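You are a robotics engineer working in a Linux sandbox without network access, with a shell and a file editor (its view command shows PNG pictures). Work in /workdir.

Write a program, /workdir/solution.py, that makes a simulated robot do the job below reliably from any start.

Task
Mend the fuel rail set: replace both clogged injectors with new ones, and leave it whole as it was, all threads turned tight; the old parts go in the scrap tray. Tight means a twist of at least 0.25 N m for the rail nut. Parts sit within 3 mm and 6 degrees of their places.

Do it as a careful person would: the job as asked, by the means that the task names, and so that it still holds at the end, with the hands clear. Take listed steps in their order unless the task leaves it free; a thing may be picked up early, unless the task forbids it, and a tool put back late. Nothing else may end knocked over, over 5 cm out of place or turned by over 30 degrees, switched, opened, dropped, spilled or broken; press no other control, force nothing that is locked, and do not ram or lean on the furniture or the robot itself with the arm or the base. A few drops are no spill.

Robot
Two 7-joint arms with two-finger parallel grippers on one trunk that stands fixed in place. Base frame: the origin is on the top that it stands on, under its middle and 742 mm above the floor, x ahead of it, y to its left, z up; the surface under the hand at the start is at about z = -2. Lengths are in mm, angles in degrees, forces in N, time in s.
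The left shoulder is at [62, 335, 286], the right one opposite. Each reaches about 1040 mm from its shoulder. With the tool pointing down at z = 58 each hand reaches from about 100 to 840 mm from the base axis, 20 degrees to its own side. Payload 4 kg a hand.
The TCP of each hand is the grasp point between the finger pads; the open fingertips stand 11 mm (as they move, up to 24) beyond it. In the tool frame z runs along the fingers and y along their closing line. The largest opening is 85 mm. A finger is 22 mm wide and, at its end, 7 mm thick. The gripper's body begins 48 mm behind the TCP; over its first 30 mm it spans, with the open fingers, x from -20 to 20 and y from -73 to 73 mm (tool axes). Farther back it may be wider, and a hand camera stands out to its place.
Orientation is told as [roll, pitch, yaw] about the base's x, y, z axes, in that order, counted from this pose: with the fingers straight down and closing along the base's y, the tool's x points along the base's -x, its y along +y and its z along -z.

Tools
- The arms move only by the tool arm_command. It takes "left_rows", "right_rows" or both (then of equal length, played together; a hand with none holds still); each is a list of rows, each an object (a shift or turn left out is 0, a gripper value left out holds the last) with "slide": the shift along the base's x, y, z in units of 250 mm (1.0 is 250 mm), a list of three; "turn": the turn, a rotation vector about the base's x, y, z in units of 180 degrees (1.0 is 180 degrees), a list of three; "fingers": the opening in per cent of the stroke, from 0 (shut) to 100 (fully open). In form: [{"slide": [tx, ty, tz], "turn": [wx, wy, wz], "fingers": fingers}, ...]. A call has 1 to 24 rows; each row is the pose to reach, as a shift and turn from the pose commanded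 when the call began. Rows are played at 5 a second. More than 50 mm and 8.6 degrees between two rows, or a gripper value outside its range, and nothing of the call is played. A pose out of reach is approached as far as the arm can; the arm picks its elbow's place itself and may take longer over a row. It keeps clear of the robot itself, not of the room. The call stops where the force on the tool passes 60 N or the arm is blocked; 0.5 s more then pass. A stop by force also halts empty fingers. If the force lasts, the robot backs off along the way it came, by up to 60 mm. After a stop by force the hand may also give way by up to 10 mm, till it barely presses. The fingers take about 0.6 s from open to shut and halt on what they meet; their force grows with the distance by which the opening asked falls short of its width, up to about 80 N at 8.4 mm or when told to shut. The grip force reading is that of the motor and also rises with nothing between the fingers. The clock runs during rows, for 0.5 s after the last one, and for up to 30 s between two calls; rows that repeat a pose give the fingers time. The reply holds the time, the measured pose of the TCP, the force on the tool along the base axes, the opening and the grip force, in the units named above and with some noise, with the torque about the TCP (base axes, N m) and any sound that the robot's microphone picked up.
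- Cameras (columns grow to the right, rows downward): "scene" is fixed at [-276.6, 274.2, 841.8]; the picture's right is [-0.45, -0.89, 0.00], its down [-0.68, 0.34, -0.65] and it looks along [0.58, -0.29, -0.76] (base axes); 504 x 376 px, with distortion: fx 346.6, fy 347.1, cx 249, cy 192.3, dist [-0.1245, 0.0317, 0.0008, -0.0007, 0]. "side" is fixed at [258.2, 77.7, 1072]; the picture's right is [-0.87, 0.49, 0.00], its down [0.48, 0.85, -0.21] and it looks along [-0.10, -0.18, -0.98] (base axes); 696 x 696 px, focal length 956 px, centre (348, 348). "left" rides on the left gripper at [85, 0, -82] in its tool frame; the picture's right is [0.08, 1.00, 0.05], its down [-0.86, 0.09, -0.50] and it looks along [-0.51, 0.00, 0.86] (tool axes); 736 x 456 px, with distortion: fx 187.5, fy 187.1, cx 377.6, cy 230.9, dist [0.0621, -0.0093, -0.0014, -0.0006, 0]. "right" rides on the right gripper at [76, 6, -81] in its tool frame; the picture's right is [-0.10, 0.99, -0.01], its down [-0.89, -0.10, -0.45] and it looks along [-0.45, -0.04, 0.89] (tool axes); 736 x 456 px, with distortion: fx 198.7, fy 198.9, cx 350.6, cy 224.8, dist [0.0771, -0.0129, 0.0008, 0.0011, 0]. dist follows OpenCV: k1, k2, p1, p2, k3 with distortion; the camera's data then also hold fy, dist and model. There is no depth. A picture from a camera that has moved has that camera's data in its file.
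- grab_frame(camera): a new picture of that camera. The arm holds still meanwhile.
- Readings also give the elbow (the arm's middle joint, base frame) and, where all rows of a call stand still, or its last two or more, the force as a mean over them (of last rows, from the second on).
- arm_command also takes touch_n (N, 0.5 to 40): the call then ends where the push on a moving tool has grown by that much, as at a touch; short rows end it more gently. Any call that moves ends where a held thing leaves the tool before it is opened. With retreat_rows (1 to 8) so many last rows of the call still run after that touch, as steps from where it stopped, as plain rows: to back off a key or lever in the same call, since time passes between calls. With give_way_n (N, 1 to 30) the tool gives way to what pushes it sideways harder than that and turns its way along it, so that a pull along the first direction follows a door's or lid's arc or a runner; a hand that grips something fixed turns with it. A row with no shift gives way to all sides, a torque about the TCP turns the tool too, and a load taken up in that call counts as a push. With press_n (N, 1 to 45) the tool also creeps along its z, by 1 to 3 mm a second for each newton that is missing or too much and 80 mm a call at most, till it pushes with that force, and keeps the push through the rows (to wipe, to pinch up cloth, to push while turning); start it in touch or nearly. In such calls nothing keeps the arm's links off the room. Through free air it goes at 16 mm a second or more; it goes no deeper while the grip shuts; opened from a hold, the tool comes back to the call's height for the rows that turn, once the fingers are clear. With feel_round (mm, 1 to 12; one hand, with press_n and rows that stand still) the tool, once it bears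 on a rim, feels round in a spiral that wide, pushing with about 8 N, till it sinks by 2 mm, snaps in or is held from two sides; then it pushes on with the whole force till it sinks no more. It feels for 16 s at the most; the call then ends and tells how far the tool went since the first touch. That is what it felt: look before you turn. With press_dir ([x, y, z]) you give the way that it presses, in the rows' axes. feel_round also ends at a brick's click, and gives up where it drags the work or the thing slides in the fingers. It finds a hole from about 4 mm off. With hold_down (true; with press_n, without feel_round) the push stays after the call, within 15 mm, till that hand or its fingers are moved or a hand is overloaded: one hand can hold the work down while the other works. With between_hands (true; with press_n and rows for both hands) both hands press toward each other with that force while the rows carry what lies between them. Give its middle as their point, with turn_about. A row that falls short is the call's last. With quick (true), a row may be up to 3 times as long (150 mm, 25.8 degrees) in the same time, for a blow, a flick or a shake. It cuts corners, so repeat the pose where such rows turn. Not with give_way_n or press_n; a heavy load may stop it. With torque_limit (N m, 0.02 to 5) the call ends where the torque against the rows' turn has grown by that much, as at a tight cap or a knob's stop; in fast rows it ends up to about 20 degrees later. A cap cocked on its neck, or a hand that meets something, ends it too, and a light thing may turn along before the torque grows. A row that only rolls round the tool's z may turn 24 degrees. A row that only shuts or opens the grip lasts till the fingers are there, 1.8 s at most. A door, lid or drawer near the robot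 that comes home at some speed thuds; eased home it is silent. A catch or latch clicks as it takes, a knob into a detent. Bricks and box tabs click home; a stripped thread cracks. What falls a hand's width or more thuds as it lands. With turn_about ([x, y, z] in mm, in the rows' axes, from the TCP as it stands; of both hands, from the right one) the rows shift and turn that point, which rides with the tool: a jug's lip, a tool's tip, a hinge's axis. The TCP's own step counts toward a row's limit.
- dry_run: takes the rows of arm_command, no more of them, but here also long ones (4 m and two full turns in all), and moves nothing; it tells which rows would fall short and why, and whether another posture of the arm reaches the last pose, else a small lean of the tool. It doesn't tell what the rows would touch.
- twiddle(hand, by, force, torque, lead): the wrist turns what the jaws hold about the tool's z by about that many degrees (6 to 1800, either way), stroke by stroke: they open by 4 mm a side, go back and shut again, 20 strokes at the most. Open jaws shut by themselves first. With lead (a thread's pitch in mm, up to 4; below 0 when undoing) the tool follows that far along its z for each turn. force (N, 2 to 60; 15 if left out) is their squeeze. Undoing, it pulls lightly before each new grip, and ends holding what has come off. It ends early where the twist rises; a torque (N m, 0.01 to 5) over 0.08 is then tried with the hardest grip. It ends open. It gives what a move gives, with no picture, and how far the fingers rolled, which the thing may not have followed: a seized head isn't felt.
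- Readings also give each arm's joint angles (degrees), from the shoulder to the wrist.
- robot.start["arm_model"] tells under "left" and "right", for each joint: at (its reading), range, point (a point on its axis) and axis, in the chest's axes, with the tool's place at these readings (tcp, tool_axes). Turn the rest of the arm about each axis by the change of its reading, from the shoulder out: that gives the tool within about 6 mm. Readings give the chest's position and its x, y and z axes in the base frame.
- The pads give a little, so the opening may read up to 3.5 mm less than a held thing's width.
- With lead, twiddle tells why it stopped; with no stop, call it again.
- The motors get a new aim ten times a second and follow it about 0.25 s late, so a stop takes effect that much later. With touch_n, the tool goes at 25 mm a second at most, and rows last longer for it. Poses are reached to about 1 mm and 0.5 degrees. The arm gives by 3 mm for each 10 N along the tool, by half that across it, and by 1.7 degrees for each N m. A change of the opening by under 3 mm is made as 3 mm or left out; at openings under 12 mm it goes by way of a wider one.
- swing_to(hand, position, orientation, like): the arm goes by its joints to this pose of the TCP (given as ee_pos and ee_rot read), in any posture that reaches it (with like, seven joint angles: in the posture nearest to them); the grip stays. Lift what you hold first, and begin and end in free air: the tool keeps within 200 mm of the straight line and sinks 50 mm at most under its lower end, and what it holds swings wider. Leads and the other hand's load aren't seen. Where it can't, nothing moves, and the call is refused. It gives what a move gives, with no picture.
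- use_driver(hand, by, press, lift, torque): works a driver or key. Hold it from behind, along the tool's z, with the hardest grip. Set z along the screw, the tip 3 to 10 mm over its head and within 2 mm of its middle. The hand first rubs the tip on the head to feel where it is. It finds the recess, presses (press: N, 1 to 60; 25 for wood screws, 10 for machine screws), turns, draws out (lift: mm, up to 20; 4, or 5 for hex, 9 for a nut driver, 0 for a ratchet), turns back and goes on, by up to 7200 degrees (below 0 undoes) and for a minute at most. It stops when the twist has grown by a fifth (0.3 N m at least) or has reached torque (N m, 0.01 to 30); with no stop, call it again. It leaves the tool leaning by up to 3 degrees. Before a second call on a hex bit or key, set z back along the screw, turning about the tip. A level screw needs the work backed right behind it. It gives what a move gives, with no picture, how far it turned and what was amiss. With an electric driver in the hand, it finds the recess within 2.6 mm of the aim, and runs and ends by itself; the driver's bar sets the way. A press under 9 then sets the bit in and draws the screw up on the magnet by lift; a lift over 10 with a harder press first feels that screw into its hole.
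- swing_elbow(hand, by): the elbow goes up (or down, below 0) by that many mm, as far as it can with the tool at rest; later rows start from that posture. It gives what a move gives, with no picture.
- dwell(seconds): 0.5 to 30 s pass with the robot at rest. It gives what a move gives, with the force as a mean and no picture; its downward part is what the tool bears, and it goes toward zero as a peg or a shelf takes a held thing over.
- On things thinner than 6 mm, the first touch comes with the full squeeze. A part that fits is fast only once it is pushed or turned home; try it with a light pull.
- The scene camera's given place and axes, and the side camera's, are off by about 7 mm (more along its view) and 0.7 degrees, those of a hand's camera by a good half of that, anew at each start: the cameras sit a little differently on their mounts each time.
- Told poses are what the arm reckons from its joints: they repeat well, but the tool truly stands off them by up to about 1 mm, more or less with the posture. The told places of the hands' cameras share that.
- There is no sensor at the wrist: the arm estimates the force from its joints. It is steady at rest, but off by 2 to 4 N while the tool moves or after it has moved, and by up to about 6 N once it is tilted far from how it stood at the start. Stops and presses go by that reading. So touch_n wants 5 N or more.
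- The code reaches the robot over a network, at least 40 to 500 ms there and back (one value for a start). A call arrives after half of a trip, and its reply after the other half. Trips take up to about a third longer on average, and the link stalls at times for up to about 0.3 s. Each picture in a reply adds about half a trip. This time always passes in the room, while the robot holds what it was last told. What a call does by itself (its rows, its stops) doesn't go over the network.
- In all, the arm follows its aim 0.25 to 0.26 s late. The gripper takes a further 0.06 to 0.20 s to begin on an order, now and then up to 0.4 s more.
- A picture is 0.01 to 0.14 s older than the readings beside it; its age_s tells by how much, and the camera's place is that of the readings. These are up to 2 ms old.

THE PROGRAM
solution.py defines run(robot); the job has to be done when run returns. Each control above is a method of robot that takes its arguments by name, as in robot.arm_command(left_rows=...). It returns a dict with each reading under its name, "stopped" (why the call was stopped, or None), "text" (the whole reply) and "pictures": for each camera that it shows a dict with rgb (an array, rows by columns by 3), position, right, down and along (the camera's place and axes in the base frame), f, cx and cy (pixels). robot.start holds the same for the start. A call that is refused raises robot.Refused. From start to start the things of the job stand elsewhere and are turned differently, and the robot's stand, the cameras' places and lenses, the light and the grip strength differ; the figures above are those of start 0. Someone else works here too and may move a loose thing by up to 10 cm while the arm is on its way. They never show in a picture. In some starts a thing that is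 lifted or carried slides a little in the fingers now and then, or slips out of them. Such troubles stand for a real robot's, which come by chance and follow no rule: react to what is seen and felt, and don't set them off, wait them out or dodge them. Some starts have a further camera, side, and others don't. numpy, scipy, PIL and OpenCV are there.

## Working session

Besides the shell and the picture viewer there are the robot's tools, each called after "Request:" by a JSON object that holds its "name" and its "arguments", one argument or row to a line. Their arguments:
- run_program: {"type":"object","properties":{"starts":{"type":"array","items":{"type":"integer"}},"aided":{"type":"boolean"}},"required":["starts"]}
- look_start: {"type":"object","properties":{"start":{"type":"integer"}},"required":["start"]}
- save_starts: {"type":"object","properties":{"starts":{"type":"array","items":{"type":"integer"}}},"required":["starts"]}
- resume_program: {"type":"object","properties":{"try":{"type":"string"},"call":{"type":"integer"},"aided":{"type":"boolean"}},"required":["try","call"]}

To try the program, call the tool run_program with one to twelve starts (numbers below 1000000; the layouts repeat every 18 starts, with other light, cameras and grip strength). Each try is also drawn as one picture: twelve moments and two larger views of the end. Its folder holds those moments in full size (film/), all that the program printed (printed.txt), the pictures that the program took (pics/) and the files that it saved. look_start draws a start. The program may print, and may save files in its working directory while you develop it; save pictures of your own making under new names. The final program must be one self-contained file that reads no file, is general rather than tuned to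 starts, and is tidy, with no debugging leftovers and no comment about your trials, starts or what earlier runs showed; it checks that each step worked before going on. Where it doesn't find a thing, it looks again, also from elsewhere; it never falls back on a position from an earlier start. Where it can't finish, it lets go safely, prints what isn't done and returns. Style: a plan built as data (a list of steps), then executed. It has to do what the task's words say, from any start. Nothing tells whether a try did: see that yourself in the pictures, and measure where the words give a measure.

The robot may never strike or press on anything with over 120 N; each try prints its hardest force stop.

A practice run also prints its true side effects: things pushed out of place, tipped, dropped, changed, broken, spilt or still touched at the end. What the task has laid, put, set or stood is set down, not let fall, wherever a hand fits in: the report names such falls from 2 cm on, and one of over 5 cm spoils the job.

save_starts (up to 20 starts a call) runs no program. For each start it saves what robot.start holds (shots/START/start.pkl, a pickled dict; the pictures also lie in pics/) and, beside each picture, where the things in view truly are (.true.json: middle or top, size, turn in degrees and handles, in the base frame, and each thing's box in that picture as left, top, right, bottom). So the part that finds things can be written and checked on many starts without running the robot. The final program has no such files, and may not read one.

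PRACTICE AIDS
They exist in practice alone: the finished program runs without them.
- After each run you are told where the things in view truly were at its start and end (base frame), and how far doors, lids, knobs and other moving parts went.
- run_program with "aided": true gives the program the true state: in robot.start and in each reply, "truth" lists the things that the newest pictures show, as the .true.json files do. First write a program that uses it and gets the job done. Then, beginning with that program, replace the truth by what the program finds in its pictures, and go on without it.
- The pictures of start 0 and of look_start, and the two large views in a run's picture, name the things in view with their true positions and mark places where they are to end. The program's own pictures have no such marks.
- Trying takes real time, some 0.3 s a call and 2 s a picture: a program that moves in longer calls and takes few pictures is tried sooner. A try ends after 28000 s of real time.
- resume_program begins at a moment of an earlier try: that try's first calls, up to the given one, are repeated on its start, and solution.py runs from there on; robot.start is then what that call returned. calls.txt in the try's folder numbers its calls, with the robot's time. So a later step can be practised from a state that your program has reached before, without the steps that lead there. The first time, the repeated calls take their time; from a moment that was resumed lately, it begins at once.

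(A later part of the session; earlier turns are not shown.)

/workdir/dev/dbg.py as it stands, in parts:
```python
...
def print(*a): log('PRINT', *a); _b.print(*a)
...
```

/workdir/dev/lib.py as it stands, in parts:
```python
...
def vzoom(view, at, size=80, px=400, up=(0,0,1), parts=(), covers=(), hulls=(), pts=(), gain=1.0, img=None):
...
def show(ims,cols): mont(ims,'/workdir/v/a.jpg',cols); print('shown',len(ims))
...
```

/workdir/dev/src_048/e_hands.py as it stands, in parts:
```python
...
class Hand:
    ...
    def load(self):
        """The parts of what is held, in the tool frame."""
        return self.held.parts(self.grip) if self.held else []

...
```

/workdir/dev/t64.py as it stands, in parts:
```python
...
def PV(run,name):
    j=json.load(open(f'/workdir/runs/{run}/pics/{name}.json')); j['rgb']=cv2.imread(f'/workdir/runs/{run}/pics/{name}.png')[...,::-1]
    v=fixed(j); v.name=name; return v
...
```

Request:
{"name": "run_program", "arguments": {
  "starts": [149,150,151,152,153,154,155,156,158,159,160,161]
}}

```text
start 149: the program ran to its end; ended at 1601 s after 728 calls; force stops 0; side effects: none; picture: runs/048_start149/film.png
truly, at the start (base frame, mm): fuel rail middle [284.0, 93.0, 110.0], turned -90.0 degrees; port injector middle [200.0, 7.0, 5.0], turned -136.0 degrees; port injector middle [279.0, 127.0, 68.0], turned -90.0 degrees; port injector middle [280.0, 60.0, 68.0], turned -90.0 degrees; port injector middle [198.0, 401.0, 5.0], turned 60.0 degrees; rail nut middle [284.0, 240.0, 125.0], turned -90.0 degrees; rail nut middle [284.0, -53.0, 127.0], turned -80.0 degrees; clogged injector middle [279.0, 194.0, 68.0], turned -90.0 degrees; clogged injector middle [280.0, -7.0, 68.0], turned -90.0 degrees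; scrap tray inside top [292.0, -177.0, 1.0], turned 100.0 degrees; leaflet middle [568.0, 124.0, 124.0], turned -100.0 degrees; scrap tray middle [292.0, -177.0, 15.0], turned -80.0 degrees
truly, at the end (base frame, mm): fuel rail middle [283.0, 94.0, 110.0], turned -90.0 degrees; port injector middle [280.0, -7.0, 68.0], turned -92.0 degrees; port injector middle [279.0, 127.0, 68.0], turned -90.0 degrees; port injector middle [279.0, 60.0, 68.0], turned -90.0 degrees; port injector middle [279.0, 194.0, 68.0], turned -91.0 degrees; rail nut middle [284.0, 240.0, 125.0], turned 36.0 degrees; rail nut middle [284.0, -53.0, 125.0], turned -21.0 degrees; clogged injector middle [273.0, -147.0, 9.0], turned -75.0 degrees; clogged injector middle [283.0, -195.0, 9.0], turned 66.0 degrees; scrap tray inside top [292.0, -177.0, 1.0], turned 100.0 degrees
Trouble in the step 'fit the second new injector': the injector slipped out of the left hand.
A rail nut has taken a twist of 0.71 N m.
A rail nut has taken a twist of 0.52 N m.
The fuel rail set is mended.

start 150: the program ran to its end; ended at 1189 s after 603 calls; force stops 0; side effects: none; picture: runs/048_start150/film.png
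truly, at the start (base frame, mm): fuel rail middle [274.0, 70.0, 116.0], turned -83.0 degrees; port injector middle [85.0, 177.0, 2.0], turned 139.0 degrees; port injector middle [166.0, 49.0, 2.0], turned -41.0 degrees; port injector middle [274.0, 33.0, 70.0], turned -83.0 degrees; port injector middle [283.0, -39.0, 70.0], turned -83.0 degrees; rail nut middle [255.0, 228.0, 133.0], turned 71.0 degrees; rail nut middle [294.0, -88.0, 135.0], turned 139.0 degrees; clogged injector middle [265.0, 105.0, 70.0], turned -83.0 degrees; clogged injector middle [256.0, 177.0, 70.0], turned -83.0 degrees; scrap tray inside top [319.0, -214.0, -3.0], turned 89.0 degrees; leaflet middle [545.0, 180.0, 129.0], turned -83.0 degrees; scrap tray middle [319.0, -214.0, 11.0], turned -91.0 degrees
truly, at the end (base frame, mm): fuel rail middle [274.0, 69.0, 116.0], turned -83.0 degrees; port injector middle [265.0, 105.0, 70.0], turned -81.0 degrees; port injector middle [256.0, 177.0, 70.0], turned -83.0 degrees; port injector middle [274.0, 33.0, 70.0], turned -83.0 degrees; port injector middle [283.0, -39.0, 70.0], turned -83.0 degrees; rail nut middle [255.0, 228.0, 133.0], turned 37.0 degrees; rail nut middle [294.0, -88.0, 133.0], turned 96.0 degrees; clogged injector middle [335.0, -243.0, 6.0], turned 123.0 degrees; clogged injector middle [284.0, -209.0, 6.0], turned 148.0 degrees; scrap tray inside top [319.0, -215.0, -3.0], turned 89.0 degrees
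A rail nut has taken a twist of 0.69 N m.
A rail nut has taken a twist of 0.62 N m.
The fuel rail set is mended.

start 151: the program ran to its end; ended at 1515 s after 779 calls; force stops 0; side effects: none; picture: runs/048_start151/film.png
truly, at the start (base frame, mm): fuel rail middle [266.0, 42.0, 108.0], turned -78.0 degrees; port injector middle [346.0, 342.0, 3.0], turned -162.0 degrees; port injector middle [254.0, 74.0, 66.0], turned -78.0 degrees; port injector middle [185.0, 173.0, 7.0], turned -153.0 degrees; port injector middle [283.0, -57.0, 66.0], turned -78.0 degrees; rail nut middle [234.0, 186.0, 124.0], turned -78.0 degrees; rail nut middle [298.0, -102.0, 127.0], turned 47.0 degrees; clogged injector middle [269.0, 8.0, 66.0], turned -78.0 degrees; clogged injector middle [240.0, 140.0, 66.0], turned -78.0 degrees; scrap tray inside top [311.0, -264.0, -2.0], turned 88.0 degrees; scrap tray middle [311.0, -264.0, 12.0], turned -92.0 degrees; leaflet middle [498.0, 63.0, 120.0], turned -73.0 degrees
truly, at the end (base frame, mm): fuel rail middle [266.0, 42.0, 108.0], turned -78.0 degrees; port injector middle [240.0, 140.0, 66.0], turned -79.0 degrees; port injector middle [254.0, 74.0, 66.0], turned -78.0 degrees; port injector middle [269.0, 8.0, 66.0], turned -76.0 degrees; port injector middle [283.0, -57.0, 66.0], turned -78.0 degrees; rail nut middle [234.0, 186.0, 124.0], turned -116.0 degrees; rail nut middle [298.0, -102.0, 124.0], turned -35.0 degrees; clogged injector middle [351.0, -289.0, 7.0], turned 144.0 degrees; clogged injector middle [290.0, -263.0, 7.0], turned 149.0 degrees; scrap tray inside top [311.0, -264.0, -2.0], turned 88.0 degrees
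A rail nut has taken a twist of 0.42 N m.
A rail nut has taken a twist of 0.39 N m.
The fuel rail set is mended.

start 152: the program ran to its end; ended at 1366 s after 678 calls; force stops 0; side effects: none; picture: runs/048_start152/film.png
truly, at the start (base frame, mm): fuel rail middle [306.0, -95.0, 109.0], turned -90.0 degrees; port injector middle [301.0, 6.0, 66.0], turned -90.0 degrees; port injector middle [301.0, -61.0, 66.0], turned -90.0 degrees; port injector middle [286.0, 106.0, 3.0], turned 135.0 degrees; port injector middle [310.0, 279.0, 4.0], turned 112.0 degrees; rail nut middle [305.0, 52.0, 126.0], turned -16.0 degrees; rail nut middle [307.0, -242.0, 124.0], turned -90.0 degrees; clogged injector middle [301.0, -129.0, 66.0], turned -90.0 degrees; clogged injector middle [302.0, -196.0, 66.0], turned -90.0 degrees; scrap tray inside top [294.0, -371.0, -2.0], turned 88.0 degrees; scrap tray middle [294.0, -371.0, 11.0], turned -92.0 degrees; leaflet middle [577.0, -152.0, 137.0], turned -88.0 degrees
truly, at the end (base frame, mm): fuel rail middle [306.0, -95.0, 108.0], turned -90.0 degrees; port injector middle [301.0, 6.0, 66.0], turned -90.0 degrees; port injector middle [301.0, -61.0, 66.0], turned -90.0 degrees; port injector middle [302.0, -196.0, 66.0], turned -91.0 degrees; port injector middle [301.0, -128.0, 66.0], turned -91.0 degrees; rail nut middle [305.0, 52.0, 124.0], turned -99.0 degrees; rail nut middle [307.0, -242.0, 124.0], turned -92.0 degrees; clogged injector middle [254.0, -387.0, 7.0], turned 37.0 degrees; clogged injector middle [305.0, -356.0, 7.0], turned 54.0 degrees; scrap tray inside top [294.0, -371.0, -2.0], turned 88.0 degrees; scrap tray middle [294.0, -371.0, 11.0], turned -92.0 degrees
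A rail nut has taken a twist of 0.57 N m.
A rail nut has taken a twist of 0.64 N m.
The fuel rail set is mended.

start 153: the program ran to its end; ended at 1368 s after 678 calls; force stops 0; side effects: none; picture: runs/048_start153/film.png
truly, at the start (base frame, mm): fuel rail middle [235.0, 112.0, 108.0], turned -95.0 degrees; port injector middle [154.0, 316.0, 1.0], turned -80.0 degrees; port injector middle [233.0, 146.0, 65.0], turned -95.0 degrees; port injector middle [415.0, 295.0, 1.0], turned -52.0 degrees; port injector middle [221.0, 11.0, 65.0], turned -95.0 degrees; rail nut middle [248.0, 260.0, 123.0], turned -95.0 degrees; rail nut middle [222.0, -36.0, 125.0], turned -95.0 degrees; clogged injector middle [227.0, 79.0, 65.0], turned -95.0 degrees; clogged injector middle [239.0, 213.0, 65.0], turned -95.0 degrees; scrap tray inside top [192.0, -180.0, -3.0], turned 91.0 degrees; leaflet middle [496.0, 4.0, 129.0], turned -106.0 degrees; scrap tray middle [192.0, -180.0, 11.0], turned -89.0 degrees
truly, at the end (base frame, mm): fuel rail middle [235.0, 111.0, 107.0], turned -95.0 degrees; port injector middle [239.0, 213.0, 65.0], turned -93.0 degrees; port injector middle [233.0, 146.0, 65.0], turned -95.0 degrees; port injector middle [227.0, 79.0, 65.0], turned -94.0 degrees; port injector middle [221.0, 11.0, 65.0], turned -95.0 degrees; rail nut middle [248.0, 260.0, 123.0], turned -36.0 degrees; rail nut middle [222.0, -36.0, 123.0], turned -18.0 degrees; clogged injector middle [195.0, -135.0, 8.0], turned 95.0 degrees; clogged injector middle [203.0, -206.0, 5.0], turned 98.0 degrees; scrap tray inside top [192.0, -180.0, -3.0], turned 91.0 degrees
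A rail nut has taken a twist of 0.69 N m.
A rail nut has taken a twist of 0.91 N m.
The fuel rail set is mended.

start 154: the program ran to its end; ended at 1419 s after 638 calls; force stops 0; side effects: none; picture: runs/048_start154/film.png
truly, at the start (base frame, mm): fuel rail middle [273.0, -94.0, 113.0], turned -101.0 degrees; port injector middle [287.0, 6.0, 71.0], turned -101.0 degrees; port injector middle [274.0, -60.0, 71.0], turned -101.0 degrees; port injector middle [141.0, -6.0, 8.0], turned -69.0 degrees; port injector middle [420.0, 131.0, 8.0], turned -178.0 degrees; rail nut middle [300.0, 50.0, 129.0], turned -101.0 degrees; rail nut middle [245.0, -238.0, 129.0], turned -101.0 degrees; clogged injector middle [262.0, -126.0, 71.0], turned -101.0 degrees; clogged injector middle [249.0, -191.0, 71.0], turned -101.0 degrees; scrap tray inside top [194.0, -382.0, 4.0], turned 83.0 degrees; leaflet middle [577.0, -71.0, 142.0], turned -100.0 degrees; scrap tray middle [194.0, -382.0, 18.0], turned -97.0 degrees
truly, at the end (base frame, mm): fuel rail middle [273.0, -93.0, 113.0], turned -101.0 degrees; port injector middle [287.0, 6.0, 71.0], turned -101.0 degrees; port injector middle [274.0, -60.0, 71.0], turned -101.0 degrees; port injector middle [262.0, -125.0, 71.0], turned -104.0 degrees; port injector middle [249.0, -191.0, 71.0], turned -100.0 degrees; rail nut middle [300.0, 50.0, 129.0], turned -68.0 degrees; rail nut middle [245.0, -238.0, 129.0], turned 61.0 degrees; clogged injector middle [171.0, -382.0, 13.0], turned 14.0 degrees; clogged injector middle [233.0, -344.0, 13.0], turned 49.0 degrees; scrap tray inside top [195.0, -381.0, 4.0], turned 83.0 degrees; scrap tray middle [195.0, -381.0, 18.0], turned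 -97.0 degrees
Trouble in the step 'scrap the first clogged injector': the injector slipped out of the right hand.
A rail nut has taken a twist of 0.58 N m.
A rail nut has taken a twist of 0.79 N m.
The fuel rail set is mended.

start 155: the program ran to its end; ended at 1470 s after 669 calls; force stops 0; side effects: none; picture: runs/048_start155/film.png
truly, at the start (base frame, mm): fuel rail middle [282.0, -42.0, 121.0], turned -89.0 degrees; port injector middle [126.0, 220.0, 1.0], turned 69.0 degrees; port injector middle [277.0, -4.0, 73.0], turned -89.0 degrees; port injector middle [277.0, -81.0, 73.0], turned -89.0 degrees; port injector middle [417.0, 124.0, 1.0], turned 55.0 degrees; rail nut middle [280.0, 125.0, 139.0], turned -89.0 degrees; rail nut middle [284.0, -210.0, 139.0], turned 84.0 degrees; clogged injector middle [276.0, 72.0, 73.0], turned -89.0 degrees; clogged injector middle [278.0, -157.0, 73.0], turned -89.0 degrees; scrap tray inside top [154.0, -76.0, -4.0], turned -180.0 degrees; leaflet middle [573.0, -48.0, 114.0], turned -87.0 degrees
truly, at the end (base frame, mm): fuel rail middle [282.0, -42.0, 121.0], turned -89.0 degrees; port injector middle [276.0, 72.0, 73.0], turned -91.0 degrees; port injector middle [277.0, -4.0, 73.0], turned -89.0 degrees; port injector middle [277.0, -81.0, 73.0], turned -89.0 degrees; port injector middle [278.0, -157.0, 73.0], turned -91.0 degrees; rail nut middle [280.0, 125.0, 138.0], turned 33.0 degrees; rail nut middle [284.0, -210.0, 138.0], turned -33.0 degrees; clogged injector middle [166.0, -44.0, 5.0], turned 53.0 degrees; clogged injector middle [148.0, -75.0, 5.0], turned -160.0 degrees; scrap tray inside top [154.0, -76.0, -4.0], turned -180.0 degrees
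A rail nut has taken a twist of 0.52 N m.
A rail nut has taken a twist of 0.56 N m.
The fuel rail set is mended.

start 156: the program ran to its end; ended at 1371 s after 668 calls; force stops 0; side effects: none; picture: runs/048_start156/film.png
truly, at the start (base frame, mm): fuel rail middle [284.0, 51.0, 110.0], turned -97.0 degrees; port injector middle [293.0, 153.0, 68.0], turned -97.0 degrees; port injector middle [224.0, 384.0, 4.0], turned 66.0 degrees; port injector middle [275.0, 18.0, 68.0], turned -97.0 degrees; port injector middle [157.0, 95.0, 5.0], turned 34.0 degrees; rail nut middle [303.0, 199.0, 126.0], turned -97.0 degrees; rail nut middle [265.0, -97.0, 126.0], turned -97.0 degrees; clogged injector middle [284.0, 86.0, 68.0], turned -97.0 degrees; clogged injector middle [266.0, -49.0, 68.0], turned -97.0 degrees; scrap tray inside top [238.0, -247.0, -1.0], turned 96.0 degrees; leaflet middle [580.0, 136.0, 133.0], turned -91.0 degrees; scrap tray middle [238.0, -247.0, 13.0], turned -84.0 degrees
truly, at the end (base frame, mm): fuel rail middle [284.0, 51.0, 110.0], turned -97.0 degrees; port injector middle [293.0, 153.0, 68.0], turned -97.0 degrees; port injector middle [284.0, 85.0, 68.0], turned -97.0 degrees; port injector middle [275.0, 18.0, 68.0], turned -97.0 degrees; port injector middle [266.0, -49.0, 68.0], turned -95.0 degrees; rail nut middle [303.0, 199.0, 126.0], turned -100.0 degrees; rail nut middle [265.0, -97.0, 126.0], turned -86.0 degrees; clogged injector middle [255.0, -275.0, 8.0], turned 135.0 degrees; clogged injector middle [257.0, -214.0, 8.0], turned 70.0 degrees; scrap tray inside top [238.0, -247.0, -1.0], turned 96.0 degrees
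A rail nut has taken a twist of 0.44 N m.
A rail nut has taken a twist of 0.41 N m.
The fuel rail set is mended.

start 158: the program ran to its end; ended at 1516 s after 668 calls; force stops 0; side effects: none; picture: runs/048_start158/film.png
truly, at the start (base frame, mm): fuel rail middle [252.0, -80.0, 121.0], turned -55.0 degrees; port injector middle [87.0, 237.0, 4.0], turned -151.0 degrees; port injector middle [50.0, 178.0, 4.0], turned 79.0 degrees; port injector middle [269.0, -113.0, 74.0], turned -55.0 degrees; port injector middle [311.0, -174.0, 74.0], turned -55.0 degrees; rail nut middle [158.0, 54.0, 139.0], turned 108.0 degrees; rail nut middle [345.0, -213.0, 138.0], turned -55.0 degrees; clogged injector middle [226.0, -52.0, 74.0], turned -55.0 degrees; clogged injector middle [183.0, 9.0, 74.0], turned -55.0 degrees; scrap tray inside top [372.0, -332.0, -2.0], turned -72.0 degrees; leaflet middle [401.0, 161.0, 127.0], turned -55.0 degrees; scrap tray middle [372.0, -332.0, 11.0], turned 108.0 degrees
truly, at the end (base frame, mm): fuel rail middle [252.0, -80.0, 121.0], turned -55.0 degrees; port injector middle [183.0, 9.0, 74.0], turned -56.0 degrees; port injector middle [226.0, -52.0, 74.0], turned -56.0 degrees; port injector middle [269.0, -113.0, 74.0], turned -55.0 degrees; port injector middle [311.0, -174.0, 74.0], turned -55.0 degrees; rail nut middle [158.0, 54.0, 138.0], turned -98.0 degrees; rail nut middle [345.0, -213.0, 138.0], turned 143.0 degrees; clogged injector middle [369.0, -318.0, 8.0], turned 103.0 degrees; clogged injector middle [409.0, -372.0, 8.0], turned 131.0 degrees; scrap tray inside top [372.0, -332.0, -2.0], turned -72.0 degrees; scrap tray middle [372.0, -332.0, 11.0], turned 108.0 degrees
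A rail nut has taken a twist of 0.67 N m.
A rail nut has taken a twist of 0.77 N m.
The fuel rail set is mended.

start 159: the program ran to its end; ended at 1337 s after 658 calls; force stops 0; side effects: none; picture: runs/048_start159/film.png
truly, at the start (base frame, mm): fuel rail middle [297.0, -50.0, 124.0], turned -81.0 degrees; port injector middle [275.0, 60.0, 77.0], turned -81.0 degrees; port injector middle [125.0, 86.0, 8.0], turned 175.0 degrees; port injector middle [298.0, -88.0, 77.0], turned -81.0 degrees; port injector middle [244.0, 321.0, 8.0], turned -23.0 degrees; rail nut middle [272.0, 112.0, 141.0], turned 61.0 degrees; rail nut middle [323.0, -212.0, 141.0], turned -81.0 degrees; clogged injector middle [286.0, -14.0, 77.0], turned -81.0 degrees; clogged injector middle [310.0, -162.0, 77.0], turned -81.0 degrees; scrap tray inside top [340.0, -352.0, 0.0], turned 92.0 degrees; scrap tray middle [340.0, -352.0, 14.0], turned -88.0 degrees; leaflet middle [586.0, -44.0, 139.0], turned -90.0 degrees
truly, at the end (base frame, mm): fuel rail middle [297.0, -50.0, 124.0], turned -81.0 degrees; port injector middle [275.0, 60.0, 77.0], turned -81.0 degrees; port injector middle [286.0, -14.0, 77.0], turned -82.0 degrees; port injector middle [298.0, -88.0, 77.0], turned -81.0 degrees; port injector middle [310.0, -162.0, 77.0], turned -81.0 degrees; rail nut middle [272.0, 112.0, 141.0], turned -31.0 degrees; rail nut middle [323.0, -212.0, 141.0], turned -152.0 degrees; clogged injector middle [332.0, -367.0, 10.0], turned 81.0 degrees; clogged injector middle [384.0, -326.0, 10.0], turned 31.0 degrees; scrap tray inside top [340.0, -352.0, 0.0], turned 92.0 degrees; scrap tray middle [340.0, -352.0, 14.0], turned -88.0 degrees
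A rail nut has taken a twist of 0.43 N m.
A rail nut has taken a twist of 0.63 N m.
The fuel rail set is mended.

start 160: the program ran to its end; ended at 1792 s after 816 calls; force stops 0; side effects: none; picture: runs/048_start160/film.png
truly, at the start (base frame, mm): fuel rail middle [267.0, 88.0, 126.0], turned -99.0 degrees; port injector middle [140.0, 115.0, 6.0], turned -77.0 degrees; port injector middle [267.0, 126.0, 78.0], turned -99.0 degrees; port injector middle [245.0, 344.0, 10.0], turned -175.0 degrees; port injector middle [243.0, -25.0, 78.0], turned -99.0 degrees; rail nut middle [293.0, 253.0, 144.0], turned -99.0 degrees; rail nut middle [240.0, -78.0, 144.0], turned -99.0 degrees; clogged injector middle [279.0, 202.0, 78.0], turned -99.0 degrees; clogged injector middle [255.0, 51.0, 78.0], turned -99.0 degrees; scrap tray inside top [214.0, -214.0, 1.0], turned 77.0 degrees; leaflet middle [557.0, -7.0, 129.0], turned -95.0 degrees; scrap tray middle [214.0, -214.0, 15.0], turned -103.0 degrees
truly, at the end (base frame, mm): fuel rail middle [266.0, 87.0, 126.0], turned -99.0 degrees; port injector middle [255.0, 50.0, 78.0], turned -98.0 degrees; port injector middle [267.0, 126.0, 78.0], turned -99.0 degrees; port injector middle [279.0, 202.0, 78.0], turned -100.0 degrees; port injector middle [243.0, -25.0, 78.0], turned -99.0 degrees; rail nut middle [293.0, 253.0, 144.0], turned -120.0 degrees; rail nut middle [240.0, -78.0, 144.0], turned 89.0 degrees; clogged injector middle [229.0, -247.0, 10.0], turned 104.0 degrees; clogged injector middle [224.0, -209.0, 10.0], turned 55.0 degrees; scrap tray inside top [214.0, -213.0, 1.0], turned 78.0 degrees
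Trouble in the step 'take off the second rail nut': the nut slipped out of the right hand.
Trouble in the step 'take off the second rail nut': there is no pose with room enough.
Trouble in the step 'take off the second rail nut': the nut slipped out of the left hand.
Trouble in the step 'take off the second rail nut': there is no pose with room enough.
Trouble in the step 'take off the second rail nut': there is no pose with room enough.
A rail nut has taken a twist of 0.42 N m.
A rail nut has taken a twist of 0.52 N m.
The fuel rail set is mended.

start 161: the program ran to its end; ended at 1409 s after 651 calls; force stops 0; side effects: none; picture: runs/048_start161/film.png
truly, at the start (base frame, mm): fuel rail middle [206.0, -71.0, 111.0], turned -84.0 degrees; port injector middle [191.0, 30.0, 68.0], turned -84.0 degrees; port injector middle [106.0, -29.0, 5.0], turned -126.0 degrees; port injector middle [205.0, -105.0, 68.0], turned -84.0 degrees; port injector middle [289.0, 142.0, 4.0], turned 169.0 degrees; rail nut middle [190.0, 78.0, 128.0], turned 142.0 degrees; rail nut middle [222.0, -220.0, 129.0], turned -65.0 degrees; clogged injector middle [198.0, -37.0, 68.0], turned -84.0 degrees; clogged injector middle [212.0, -173.0, 68.0], turned -84.0 degrees; scrap tray inside top [244.0, -355.0, -1.0], turned 116.0 degrees; leaflet middle [505.0, 84.0, 130.0], turned -84.0 degrees; scrap tray middle [244.0, -355.0, 13.0], turned -64.0 degrees; leaflet middle [761.0, -8.0, 130.0], turned 88.0 degrees
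truly, at the end (base frame, mm): fuel rail middle [206.0, -70.0, 111.0], turned -84.0 degrees; port injector middle [191.0, 30.0, 68.0], turned -84.0 degrees; port injector middle [198.0, -37.0, 68.0], turned -86.0 degrees; port injector middle [205.0, -105.0, 68.0], turned -84.0 degrees; port injector middle [212.0, -173.0, 68.0], turned -83.0 degrees; rail nut middle [190.0, 78.0, 126.0], turned 64.0 degrees; rail nut middle [222.0, -220.0, 126.0], turned -40.0 degrees; clogged injector middle [288.0, -389.0, 8.0], turned 133.0 degrees; clogged injector middle [208.0, -391.0, 8.0], turned 38.0 degrees; scrap tray inside top [244.0, -355.0, -1.0], turned 116.0 degrees; scrap tray middle [244.0, -355.0, 13.0], turned -64.0 degrees
A rail nut has taken a twist of 0.74 N m.
A rail nut has taken a twist of 0.42 N m.
The fuel rail set is mended.
```

View /workdir/runs/048_start160/film.png

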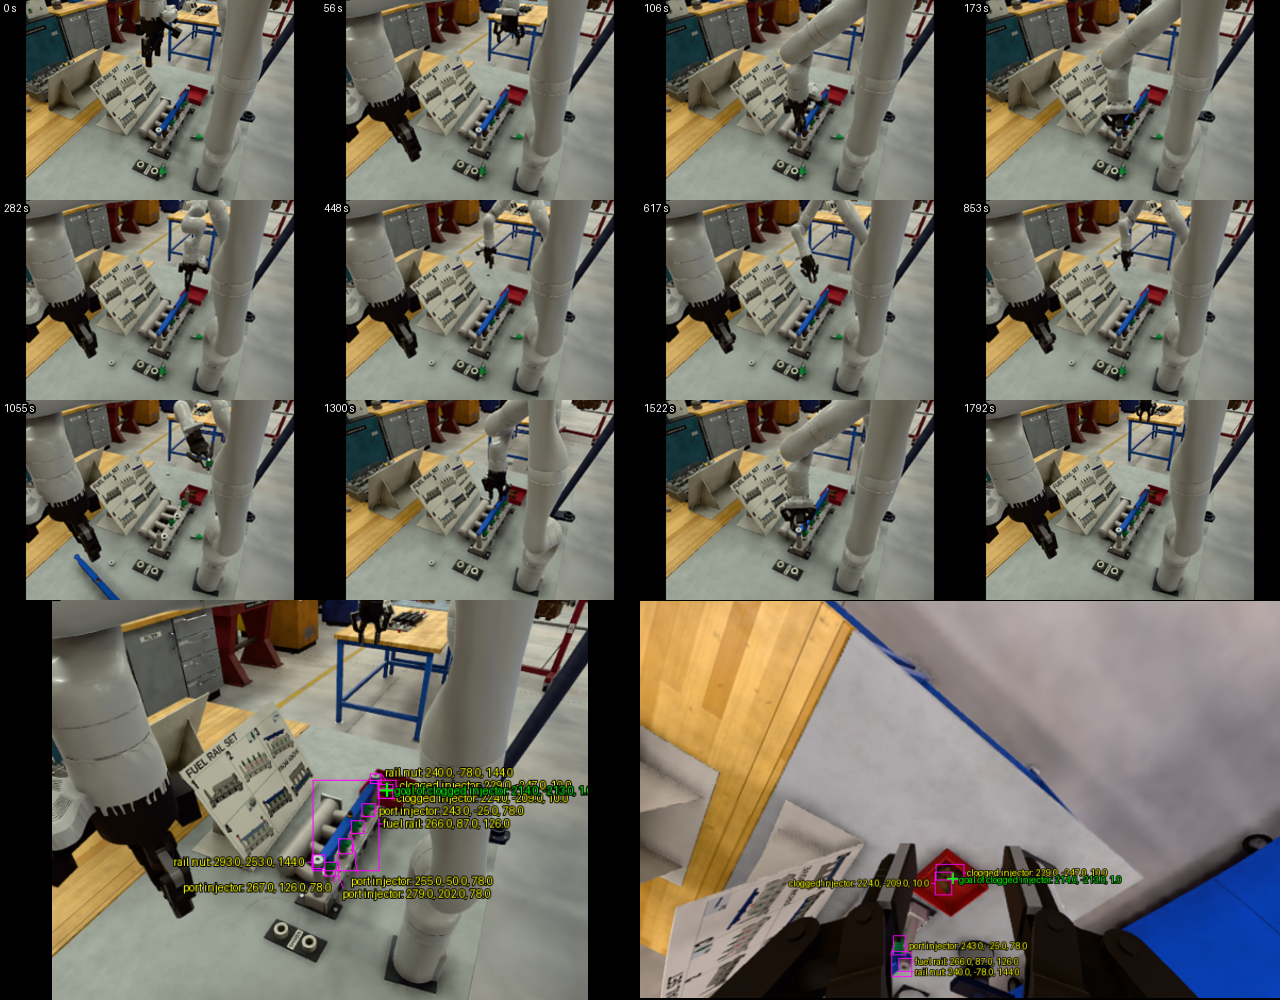

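```bash
cd /workdir; ls runs/048_start160 | head; grep -n "left the tool\|slip" runs/048_start160/calls.txt | head; head -5 runs/048_start160/calls.txt; ls runs/048_start160/pics | wc -l
```

```text
calls.txt
film
film.png
pics
printed.txt
solution.py
1 0.3 s dry_run
2 6.0 s arm_command
3 9.8 s arm_command
4 10.2 s dry_run
5 15.8 s arm_command
230
```

```bash
cd /workdir; ls runs/048_start160/pics | head -8; python3 - <<'E'
import glob,json,numpy as np
for f in sorted(glob.glob('/workdir/runs/048_start160/pics/*.json'))[:75]:
    d=json.load(open(f)); print(f.split('/')[-1],np.round(d['position']),np.round(d['along'],2),{k:d[k] for k in d if k in('t','time')})
E
grep -n "grab" runs/048_start160/calls.txt | head -5; cat dev/t64.py | head -40
```

```text
000_left.json
000_left.png
000_right.json
000_right.png
000_scene.json
000_scene.png
000_side.json
000_side.png
000_left.json [256. 164. 503.] [ 0.44 -0.04 -0.9 ] {}
000_right.json [ 342. -170.  451.] [ 0.44 -0.05 -0.9 ] {}
000_scene.json [124. 735. 710.] [ 0.22 -0.73 -0.64] {}
000_side.json [ 131.  -16. 1064.] [ 0.09  0.06 -0.99] {}
009_left.json [299. 210. 463.] [-0.16 -0.41 -0.9 ] {}
015_left.json [182. 107. 463.] [ 0.44  0.07 -0.9 ] {}
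020_left.json [278. 562. 463.] [-0.04 -0.44 -0.9 ] {}
027_right.json [ 302. -212.  464.] [-0.07  0.44 -0.9 ] {}
032_right.json [ 178. -109.  464.] [ 0.4  -0.16 -0.9 ] {}
037_right.json [ 280. -565.  464.] [ 0.05  0.44 -0.9 ] {}
044_left.json [372. 231. 270.] [-0.4   0.18 -0.9 ] {}
048_left.json [261. 330. 270.] [ 0.12 -0.42 -0.9 ] {}
052_left.json [226. 210. 270.] [ 0.39  0.19 -0.9 ] {}
103_left.json [260. 328. 251.] [ 0.13 -0.42 -0.9 ] {}
108_left.json [437. 450. 127.] [ 0.13 -0.42 -0.9 ] {}
120_right.json [288. -10. 271.] [-0.3  -0.32 -0.9 ] {}
123_right.json [154. -86. 271.] [ 0.44 -0.02 -0.9 ] {}
127_right.json [ 260. -161.  270.] [-0.06  0.44 -0.9 ] {}
171_right.json [155. -85. 253.] [ 0.44 -0.02 -0.9 ] {}
183_right.json [ 476. -378.  302.] [-0.35  0.27 -0.9 ] {}
187_right.json [ 361. -261.  302.] [ 0.18 -0.41 -0.9 ] {}
190_right.json [ 313. -199.  165.] [ 0.17 -0.41 -0.9 ] {}
194_right.json [ 429. -231.  165.] [-0.41 -0.17 -0.9 ] {}
198_right.json [ 466. -365.   85.] [-0.62  0.58 -0.53] {}
215_right.json [ 402. -499.  168.] [ 0.26  0.35 -0.9 ] {}
220_right.json [ 444. -340.  169.] [-0.05 -0.44 -0.9 ] {}
227_left.json [ 420. -413.  170.] [ 0.24 -0.04 -0.97] {}
249_right.json [ 414. -299.  169.] [-0.18  0.41 -0.9 ] {}
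254_right.json [ 413. -152.  170.] [-0.27 -0.35 -0.9 ] {}
260_left.json [ 344. -326.  132.] [ 0.23  0.57 -0.79] {}
274_right.json [ 417. -297.  302.] [-0.17  0.41 -0.9 ] {}
278_right.json [ 374. -139.  302.] [-0.05 -0.44 -0.9 ] {}
282_right.json [ 361. -162.  165.] [-0.05 -0.44 -0.9 ] {}
285_right.json [ 435. -289.  166.] [-0.35  0.26 -0.9 ] {}
289_right.json [ 472. -341.   85.] [-0.62  0.58 -0.53] {}
306_right.json [ 404. -473.  170.] [ 0.26  0.35 -0.9 ] {}
310_right.json [ 447. -316.  169.] [-0.06 -0.44 -0.9 ] {}
316_right.json [ 471. -543.   84.] [-0.09  0.84 -0.53] {}
332_right.json [ 514. -327.  170.] [-0.27 -0.35 -0.9 ] {}
336_right.json [ 471. -485.  169.] [ 0.05  0.44 -0.9 ] {}
340_right.json [ 447. -539.   84.] [ 0.2   0.82 -0.53] {}
358_right.json [ 421. -345.  137.] [ 0.35 -0.62 -0.7 ] {}
363_right.json [ 421. -493.  170.] [ 0.41  0.17 -0.9 ] {}
370_right.json [ 507. -324.  106.] [-0.13 -0.75 -0.65] {}
388_right.json [ 512. -352.  168.] [-0.26 -0.35 -0.9 ] {}
392_right.json [ 470. -511.  167.] [ 0.05  0.44 -0.9 ] {}
397_right.json [ 535. -381.  148.] [-0.37 -0.24 -0.9 ] {}
401_right.json [ 534. -380.  108.] [-0.37 -0.24 -0.9 ] {}
406_right.json [ 511. -371.  130.] [-0.37 -0.24 -0.9 ] {}
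422_left.json [256.   6. 219.] [ 0.11  0.43 -0.9 ] {}
429_left.json [546. 443. 134.] [-0.39  0.22 -0.89] {}
438_left.json [274. 120. 256.] [ 0.11  0.43 -0.9 ] {}
442_left.json [274. 120. 211.] [ 0.11  0.43 -0.89] {}
447_left.json [ 215. -296.  225.] [ 0.04  0.44 -0.9 ] {}
459_left.json [ 283. -170.  230.] [-0.4  -0.19 -0.9 ] {}
467_right.json [326.  -4. 258.] [-0.3   0.32 -0.9 ] {}
472_right.json [327.  -4. 212.] [-0.31  0.32 -0.9 ] {}
477_right.json [ 288. -256.  270.] [-0.35  0.26 -0.9 ] {}
489_right.json [ 257. -286.  270.] [-0.17  0.41 -0.9 ] {}
492_right.json [292. 425. 171.] [-0.27 -0.35 -0.9 ] {}
495_right.json [177. 394. 170.] [ 0.35 -0.26 -0.9 ] {}
499_right.json [244. 406. 154.] [-0.02 -0.43 -0.9 ] {}
513_left.json [193.  61. 539.] [-0.19 -0.19 -0.96] {}
516_left.json [ 98.  61. 527.] [ 0.32 -0.26 -0.91] {}
517_right.json [206. -13. 458.] [-0.54  0.35 -0.77] {}
522_left.json [ 94.  55. 500.] [ 0.34 -0.32 -0.88] {}
525_left.json [ 94.  55. 500.] [ 0.34 -0.32 -0.89] {}
526_right.json [225. -38. 474.] [-0.54  0.35 -0.77] {}
533_left.json [207. 171. 241.] [ 0.43  0.11 -0.9 ] {}
550_left.json [284. 201. 206.] [ 0.12  0.43 -0.9 ] {}
559_right.json [204.  77. 164.] [-0.35  0.27 -0.9 ] {}
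563_right.json [173. 194. 164.] [-0.26 -0.35 -0.9 ] {}
568_right.json [ 76. 106. 149.] [ 0.43  0.05 -0.9 ] {}
580_left.json [173.  54. 544.] [-0.07 -0.16 -0.98] {}
583_left.json [ 84.  73. 519.] [ 0.39 -0.34 -0.86] {}
7:7 20.4 s grab_frame
11:11 30.9 s grab_frame
15:15 41.6 s grab_frame
20:20 50.1 s grab_frame
24:24 60.6 s grab_frame
from lib import *
import json,sys,glob as _g
def PV(run,name):
    j=json.load(open(f'/workdir/runs/{run}/pics/{name}.json')); j['rgb']=cv2.imread(f'/workdir/runs/{run}/pics/{name}.png')[...,::-1]
    v=fixed(j); v.name=name; return v
def allpv(run): return [PV(run,f.split('/')[-1][:-4]) for f in sorted(_g.glob(f'/workdir/runs/{run}/pics/*.png'))]
if __name__=='__main__':
    P=np.array([315,-148,10.]); ims=[]
    for v in allpv('041_start144'):
        if int(v.name[:3])>=182 and v.shows(P)[0] and norm(v.camera.at-P)<420:
            im=vzoom(v,P,160,260,up=(1,0,0),gain=1.6); cv2.putText(im,v.name+str((v.camera.at-P).round()),(3,13),0,.4,(0,255,255)); ims.append(im)
    show(ims[:30],6)
```

```bash
cd /workdir/dev; cat > t82.py <<'E'
from t64 import *
r='048_start160'; ims=[]
G=[(['190_right','194_right','198_right'],(350,-270,8)),(['215_right','220_right','227_left'],(445,-425,8)),(['249_right','254_right','260_left'],(372,-225,8)),(['282_right','285_right','289_right'],(360,-245,8)),(['306_right','310_right','316_right'],(447,-400,8)),(['332_right','336_right','340_right'],(471,-400,8)),(['358_right','363_right','370_right'],(495,-455,8)),(['388_right','392_right','397_right'],(470,-425,8))]
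for names,P in G:
    for n in names:
        v=PV(r,n); im=vzoom(v,np.array(P,float),120,250,up=(0,0,1),gain=1.2); cv2.putText(im,n,(3,13),0,.4,(0,255,255)); ims.append(im)
show(ims,6)
E
python3 t82.py; sed -n '/^class Thing/,/^class Injector/p' src/f_things.py
```

```text
shown 24
class Thing:
    """A loose part with its pose as last seen or left. `home` is where `taker` took it off the set."""
    pose: Pose
    scale: float
    mounted: bool = True
    lost: bool = False
    home: Pose = None
    taker: Hand = None

    slides, sure_outlines, leans = (FIXED, 3, FIXED, FIXED), 2, (0,)

    def parts(self, pose=None):
        return (pose or self.pose).place(self.shape, self.scale)

    def middle(self, pose=None):
        return (pose or self.pose)(self.middle_height * self.scale * Z)

    def centred(self, middle, axes):
        """The pose with these axes in which its middle is at a point."""
        return Pose(middle, axes).backed(self.middle_height * self.scale)

    def nudged(self, pose, change):
        """A pose shifted and turned about the thing's middle, in its own axes."""
        pose = Pose(self.middle(pose), pose.axes).nudged(change)
        return self.centred(pose.at, pose.axes)

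    def top_grasp(self, facing, pose=None, lean=0):
        """The grasp along the thing's own z, or leaning off it, with the camera toward this heading in its frame."""
        width = self.top_width * self.scale
        tips = from_above((self.tip_height * self.scale + abs(lean) / 12) * Z, facing).nudged((0, 0, 0, 0, lean, 0))
        tool = (pose or self.pose) @ tips.backed(fingertip(width))
        return Grasp(tool, width, cost=abs(lean) / 6, laying=tool.axes if lean else None)

    def grasps(self, table):
        """The ways to take it. At a lean, an arm can get at it from close by."""
        if self.pose.axes[2, 2] > 0.7:
            return [self.top_grasp(facing, lean=lean) for lean in self.leans for facing in self.facings]
        return self.lying_grasps(table)

    def homes(self):
        """The poses in which it may go back on the set."""
        return [self.home]

    def find(self, views, near, reach, table):
        """The pose round a place in which it matches the views best, and how well, from 0 to 1."""
        fits = [fit for fit in self.fits(views, near, reach, table) if -8 < self.middle(fit[0])[2] - table < 175]
        return max(fits, key=lambda fit: fit[1], default=(self.pose, 0.0))

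    def seen_at(self, pose):
        """Takes a sighting, unless it only confirms where a hand has left the thing, which is known more exactly."""
        if self.lost or norm(np.vstack(self.parts(pose)) - np.vstack(self.parts())).max() > self.sight_error:
            self.pose, self.lost = pose, False

    def fit_in_hand(self, views, grip):
        """Refines the thing's pose in a hand from views that are given in the tool frame."""
        pivot = upright((fingertip(self.top_width) - 4) * Z)
        spreads, count, offsets = (*self.slides, 0.3, FIXED), self.sure_outlines, (0,)
        if len(views) > 1:
            spreads, count, offsets = (2, 2, 5, self.slides[3], 0.3, 3), None, (0, -4, 4)

        def slid(x):
            return pivot.nudged((x[0], 0, x[1], x[5], x[2], 0)) @ pivot.inverse() @ grip @ upright(ORIGIN, x[3])

        fits = []
        for aside, sunk, tilt in itertools.product(offsets, (0, 3.5, 7), offsets):
            start = (aside, sunk, 0, 0, 0, 2 * tilt)
            x, shares = align(views, lambda x: self.outlines(slid(x + start).moved(x[4] * Y))[:count], spreads)
            fits.append((shares.mean() - norm(start) / 200, x + start))
        return slid(max(fits, key=lambda fit: fit[0])[1])


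def nut_outlines(pose, scale, face=1):
    return [(tint, [pose(edge * scale)], []) for tint, edge in NUT_EDGES[face]]


def dark_spots(view):
    """The pixels in the middle of small dark spots, the darkest first."""
    light = np.log(view.tint("light") + 10)
    depth = np.max([cv2.GaussianBlur(light, (0, 0), 2 * size) - cv2.GaussianBlur(light, (0, 0), size)
                    for size in (1, 1.8, 3.2, 5)], axis=0)
    peaks = (depth == cv2.dilate(depth, np.ones((9, 9)))) & (depth > 0.08) & (view.clear > 0)
    return np.argwhere(peaks)[np.argsort(-depth[peaks]), ::-1]


def knurling(views, places):
    """For each place with nothing green near, how many times more speckled all views are there than just beside it."""
    ratios, (disc, ring) = [], lathe(*((0, radius) for radius in (3, 6, 9, 18, 21, 24)), sides=12).reshape(2, 3, 12, 3)
    for view in views:
        speckle = np.sqrt(cv2.cornerMinEigenVal(np.log(view.tint("light") + 10), 3).clip(0))
        inner = sample(speckle * view.clear, view.project(places[:, None, None] + disc)).mean(1)
        around = view.project(places[:, None, None] + ring)
        outer = sample(np.where(view.empty, speckle, 1), around).max(1).min(1)
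        ratio = np.percentile(inner, 25, axis=1) / (outer + sample(view.mask("green"), around).max((1, 2)) + 0.004)
        ratios.append(ratio * sample(view.empty, view.project(places)))
    return np.min(ratios, axis=0)


class Nut(Thing):
    name, shape, facings = "nut", [NUT], dict.fromkeys(range(0, 360, 20), 0)
    middle_height, tip_height, top_width, sight_error = 7.5, 2.5, 24.6, 3.5
    twist = 0.0

    def homes(self):
        return [upright(self.home.at, yaw) for yaw in self.facings]

    def outlines(self, pose):
        return nut_outlines(pose, self.scale)

    def likeness(self, views, middles, axes):
        """For each place, how much the views show a nut there: a dark hole in an even face with a sharp rim."""
        total = np.zeros(len(middles))
        for view, (side, rings) in itertools.product(views, NUT_RINGS.items()):
            facing = unit(view.camera.at - middles) @ axes[:, 2] * side > 0.25
            pixels = view.project(middles[facing, None] + self.centred(ORIGIN, axes)(rings * self.scale))
            hole, face, inner, outer = np.split(np.log(sample(view.tint("light"), pixels) + 10), 4, axis=1)
            rim = np.minimum(abs(inner - outer), 0.5).mean(1)
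            depth = np.minimum(np.median(face, axis=1) - hole.mean(1), 0.6)
            total[facing] += (rim + depth - 2 * face.std(1)).clip(0) * (sample(view.clear, pixels) > 0.99).all(1)
        return total

    def lying_flat(self, views, middle):
        """Its pose round this middle. With its boss up, the rim lies lower than the hole, and the face is uneven."""
        def hole(x):
            return [("dark", [top + x + lathe((0, 4.1)) * self.scale], [])]

        def rim(x):
            return [("any", [top + lathe((-1.75 - x[0], 11.9)) * self.scale], [])]

        half = self.middle_height * self.scale * Z
        top = middle + half
        top = top + align(views, hole, (2, 2, 2), (4, 3, 2))[0]
        step = 1.75 + align(views, rim, (4,), (2.5, 2.5, 2.5))[0][0]
        fan = np.multiply.outer(np.linspace(6.5, 10, 8) * self.scale, [turn(Z * way) @ X for way in range(-50, 51, 10)])
        lights = [sample(view.tint("light"), view.project(upright(top, heading(view.camera.at - top))(fan)))
                  for view in views]
        unevenness = np.ptp(np.log(np.add(lights, 10)), axis=1).mean(1).min()
        return self.centred(top - half, DOWN if step + 15 * unevenness > 3.2 else np.eye(3))

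    def fit_on_edge(self, views, middle):
        """Its pose round this middle in which its bright side and its hole stand out most, and how well it matches."""
        def placed(middle, yaw, up=Z):
            return self.centred(middle, axes_from(turn(Z * yaw) @ X, up))

        middles, yaws = middle + box(range(-10, 11), range(-10, 11), (-2, 0, 2)), range(0, 360, 6)
        contrasts = np.array([self.likeness(views, middles, placed(ORIGIN, yaw).axes) for yaw in yaws]) / len(views)
        for view in views:
            light = np.log(view.tint("light") + 10)
            light += 0.3 * cv2.morphologyEx(light, cv2.MORPH_GRADIENT, np.ones((3, 3)))
            for row, yaw in zip(contrasts, yaws):
                on, off = (sample(light, view.project(middles[:, None] + points))
                           for points in placed(ORIGIN, yaw, view.camera.at - middle).place(NUT_SIDE, self.scale))
                row += (on.mean(1) - off.mean(1)) / (on.std(1) + off.std(1) + 0.1) / len(views)
        way, place = np.unravel_index(contrasts.argmax(), contrasts.shape)
        speckle = knurling(views, middles[place] + box((-4, 0, 4), (-4, 0, 4), (0,))).max()
        return placed(middles[place], yaws[way]), min(speckle / 5.5, 0.5 + contrasts.max() / 8)

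    def fit(self, views, pose):
        if abs(pose.axes[2, 2]) < 0.5:
            return self.fit_on_edge(views, self.middle(pose))
        face = 1 if pose.axes[2, 2] > 0 else -1
        x, shares = align(views, lambda x: nut_outlines(pose.moved(x), self.scale, face), (2, 2, 2), (4, 3, 2.5, 2.5))
        return pose.moved(x), shares.mean()

    def proven_fit(self, views, pose):
        """A fit as lying flat that counts as far as each view shows a nut's face there."""
        pose, match = self.fit(views, pose if self.mounted else self.lying_flat(views, self.middle(pose)))
        likeness = [self.likeness([view], self.middle(pose)[None], pose.axes) for view in views]
        return pose, match * np.clip(2 * np.array(likeness), 0, 1).mean()

    def fits(self, views, near, reach, table):
        """Fits close by, wherever a hole may be seen, and on its edge at the most speckled spot."""
        holes, half = [dark_spots(view)[:150] for view in views], self.middle_height * self.scale
        flat = np.vstack([view.hit(spots, table + height) - half * Z for view, spots in zip(views, holes) if len(spots)
                          for height in np.arange(9, 170, 2.5)] + [near])
        flat, guesses = flat[norm((flat - near)[:, :2]) <= reach], []
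        close_by = near + box(np.arange(-9, 10), np.arange(-9, 10), np.arange(-10, 11, 2))
        for middles, axes in ((close_by, np.eye(3)), (flat, np.eye(3)), (flat, DOWN)):
            likeness = self.likeness(views, middles, axes)
            for _ in range(2):
                middle = middles[likeness.argmax()]
                guesses += [self.centred(middle, axes)] * bool(likeness.max() > 0.2)
                likeness[norm(middles - middle) < 20] = 0
        spots = Chart.around((*near[:2], table + 12), reach + 1, 4).points.reshape(-1, 3)
        on_edge = self.fit_on_edge(views, spots[knurling(views, spots).argmax()])
        return [self.proven_fit(views, pose) for pose in guesses] + [on_edge]

    def grasps(self, table):
        """One that is not upright is rolled that way as it is set down; from a cramped place it is only taken out."""
        axis, width = self.pose.axes[:, 2], self.top_width * self.scale
        face = round(axis[2] * 0.75)
        grasps, roll = (super().grasps(table), 0) if face > 0 else ([], 72 if face else 48)
        ways = range(0, 360, 20) if face else [heading(axis)]
        leans = -24, -12, 0, 12, 24, 32, 40
        for way, (facing, least, most), lean in itertools.product(ways, ((0, -40, 32), (180, -32, 40)), leans):
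            ahead, across = turn(Z * way).T[:2]
            tool = from_above(self.middle() - ahead * lean / 6, way + facing).turned(across * lean)
            tool = above_table(tool.backed(fingertip(width) - 6), width, table)
            if roll and least + roll <= lean <= most:
                rolled = tool.turned(across * -roll)
                grasps.append(Grasp(tool, width, "awkward", max(lean, roll - lean) / 30, rolled.axes))
            grasps += [Grasp(tool @ upright((aside, 0, -3)), width, "awkward", 8 + abs(aside) / 7, tool.axes)
                       for aside in (-7, 0, 7)]
        return grasps


def rail_outlines(pose, scale, covers=()):
    valve = pose.place(RAIL_VALVE, scale)
    return [("blue", pose.place([RAIL_TUBE, *RAIL_EARS, *RAIL_CUPS], scale), [*valve, *covers]), ("any", valve, [])]


def blue_streak(views, height, shortest):
    """The middle and direction of the long blue patch at this height, and its length; None without one."""
    chart = Chart(*WORK_AREA, height, 2.5)
    blue = cv2.dilate(np.uint8(chart.votes(views, lambda view: view.mask("blue")) > 0.55), np.ones((7, 7)))
    for pose, (length, width) in map(rectangle, chart.patches(blue, 16 * shortest)):
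        if length > shortest and width < max(70, length / 4.5):
            return pose, length
    return None


class Rail(Thing):
    name, shape, facings = "rail", RAIL, {0: 0, 180: 0}
    middle_height, tip_height, top_width, sight_error = 22.0, 8.0, 22.0, 5.0

    @property
    def leans(self):
        return (0,) if self.mounted else (0, -18, 18)

    def outlines(self, pose):
        return rail_outlines(pose, self.scale)

    def overlap(self, views, pose):
        return overlap(views, *self.outlines(pose)[0])

    def fit(self, views, pose):
        """Where it comes out nearly level, on its cups or on its side, it is fitted as level."""
        def refined(pose, turns, *reaches):
            x, shares = align(views, lambda x: self.outlines(self.nudged(pose, x)), (8, 5, 5, *turns), *reaches)
            return self.nudged(pose, x), shares

        pose, shares = refined(pose, (10, 3, 3), (12, 8, 6, 4, 3, 2.5))
        upward = np.round(pose.axes[2] * 0.6)
        if upward.any() and abs(pose.axes[2, 0]) < 0.04 and angle_between(pose.axes[2], upward) < 12:
            level = self.centred(self.middle(pose), turn(np.degrees(np.cross(pose.axes @ upward, Z))) @ pose.axes)
            pose, shares = refined(level, FIXED + 2 * abs(upward))
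        return pose, 0.6 * self.overlap(views, pose) + shares @ (0.3, 0.1)

    def fits(self, views, near, reach, table):
        """Fits from where it was, and from the ends of the blue streak in each view and in all of them together."""
        way, sightings = self.pose.axes[:, 0], []
        for view, streak in ((view, blue_streak([view], near[2], 140)) for view in views):
            if streak:
                pose, length = streak
                way = pose.axes[:, 0] * np.copysign(1, pose.axes[:, 0] @ way)
                sightings.append([(view, pose.at + end * way * length / 2) for end in (-1, 1)])
        guesses = []
        for group in [[ends] for ends in sightings] + [sightings] * (len(sightings) > 1):
            first, last = map(crossing, zip(*group))
            along, spare = unit(last - first), norm(last - first) / 2 - 178 * self.scale
            axes = axes_from(along, Z)[:, (2, 0, 1)]
            guesses += [self.centred((first + last) / 2 + shift * along, axes @ turn(X * roll))
                        for roll in range(0, 360, 90) for shift in (-spare, 0, spare)]
        guesses.sort(key=lambda pose: -self.overlap(views, pose))
        likeliest = max((self.fit(views, pose) for pose in [self.pose] + guesses[:3]), key=lambda fit: fit[1])
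        rolled = [self.nudged(likeliest[0], (0, 0, 0, roll, 0, 0)) for roll in (90, 180, 270)]
        return [likeliest] + [self.fit(views, pose) for pose in rolled]

    def lying_grasps(self, table):
        """Across the tube, between two cups or over one, so that its middle stays free for the other hand."""
        down = self.pose.axes[:, 1] * np.copysign(1, -self.pose.axes[2, 1])
        grasps = []
        for (x, low, cost), end, facing in itertools.product(((36, 0, 0), (72, 13, 0.5)), (-1, 1), (-1, 1)):
            width = (31 - low) * self.scale
            spot = self.pose(np.array([end * x, 0, (31 + low) / 2]) * self.scale)
            tool = Pose(spot, axes_from(down, self.pose.axes[:, 0] * facing))
            grasps.append(Grasp(above_table(tool.backed(fingertip(width) - 8), width, table), width, "side", cost))
        return grasps


@dataclass(eq=False)
class Injector(Thing):
```

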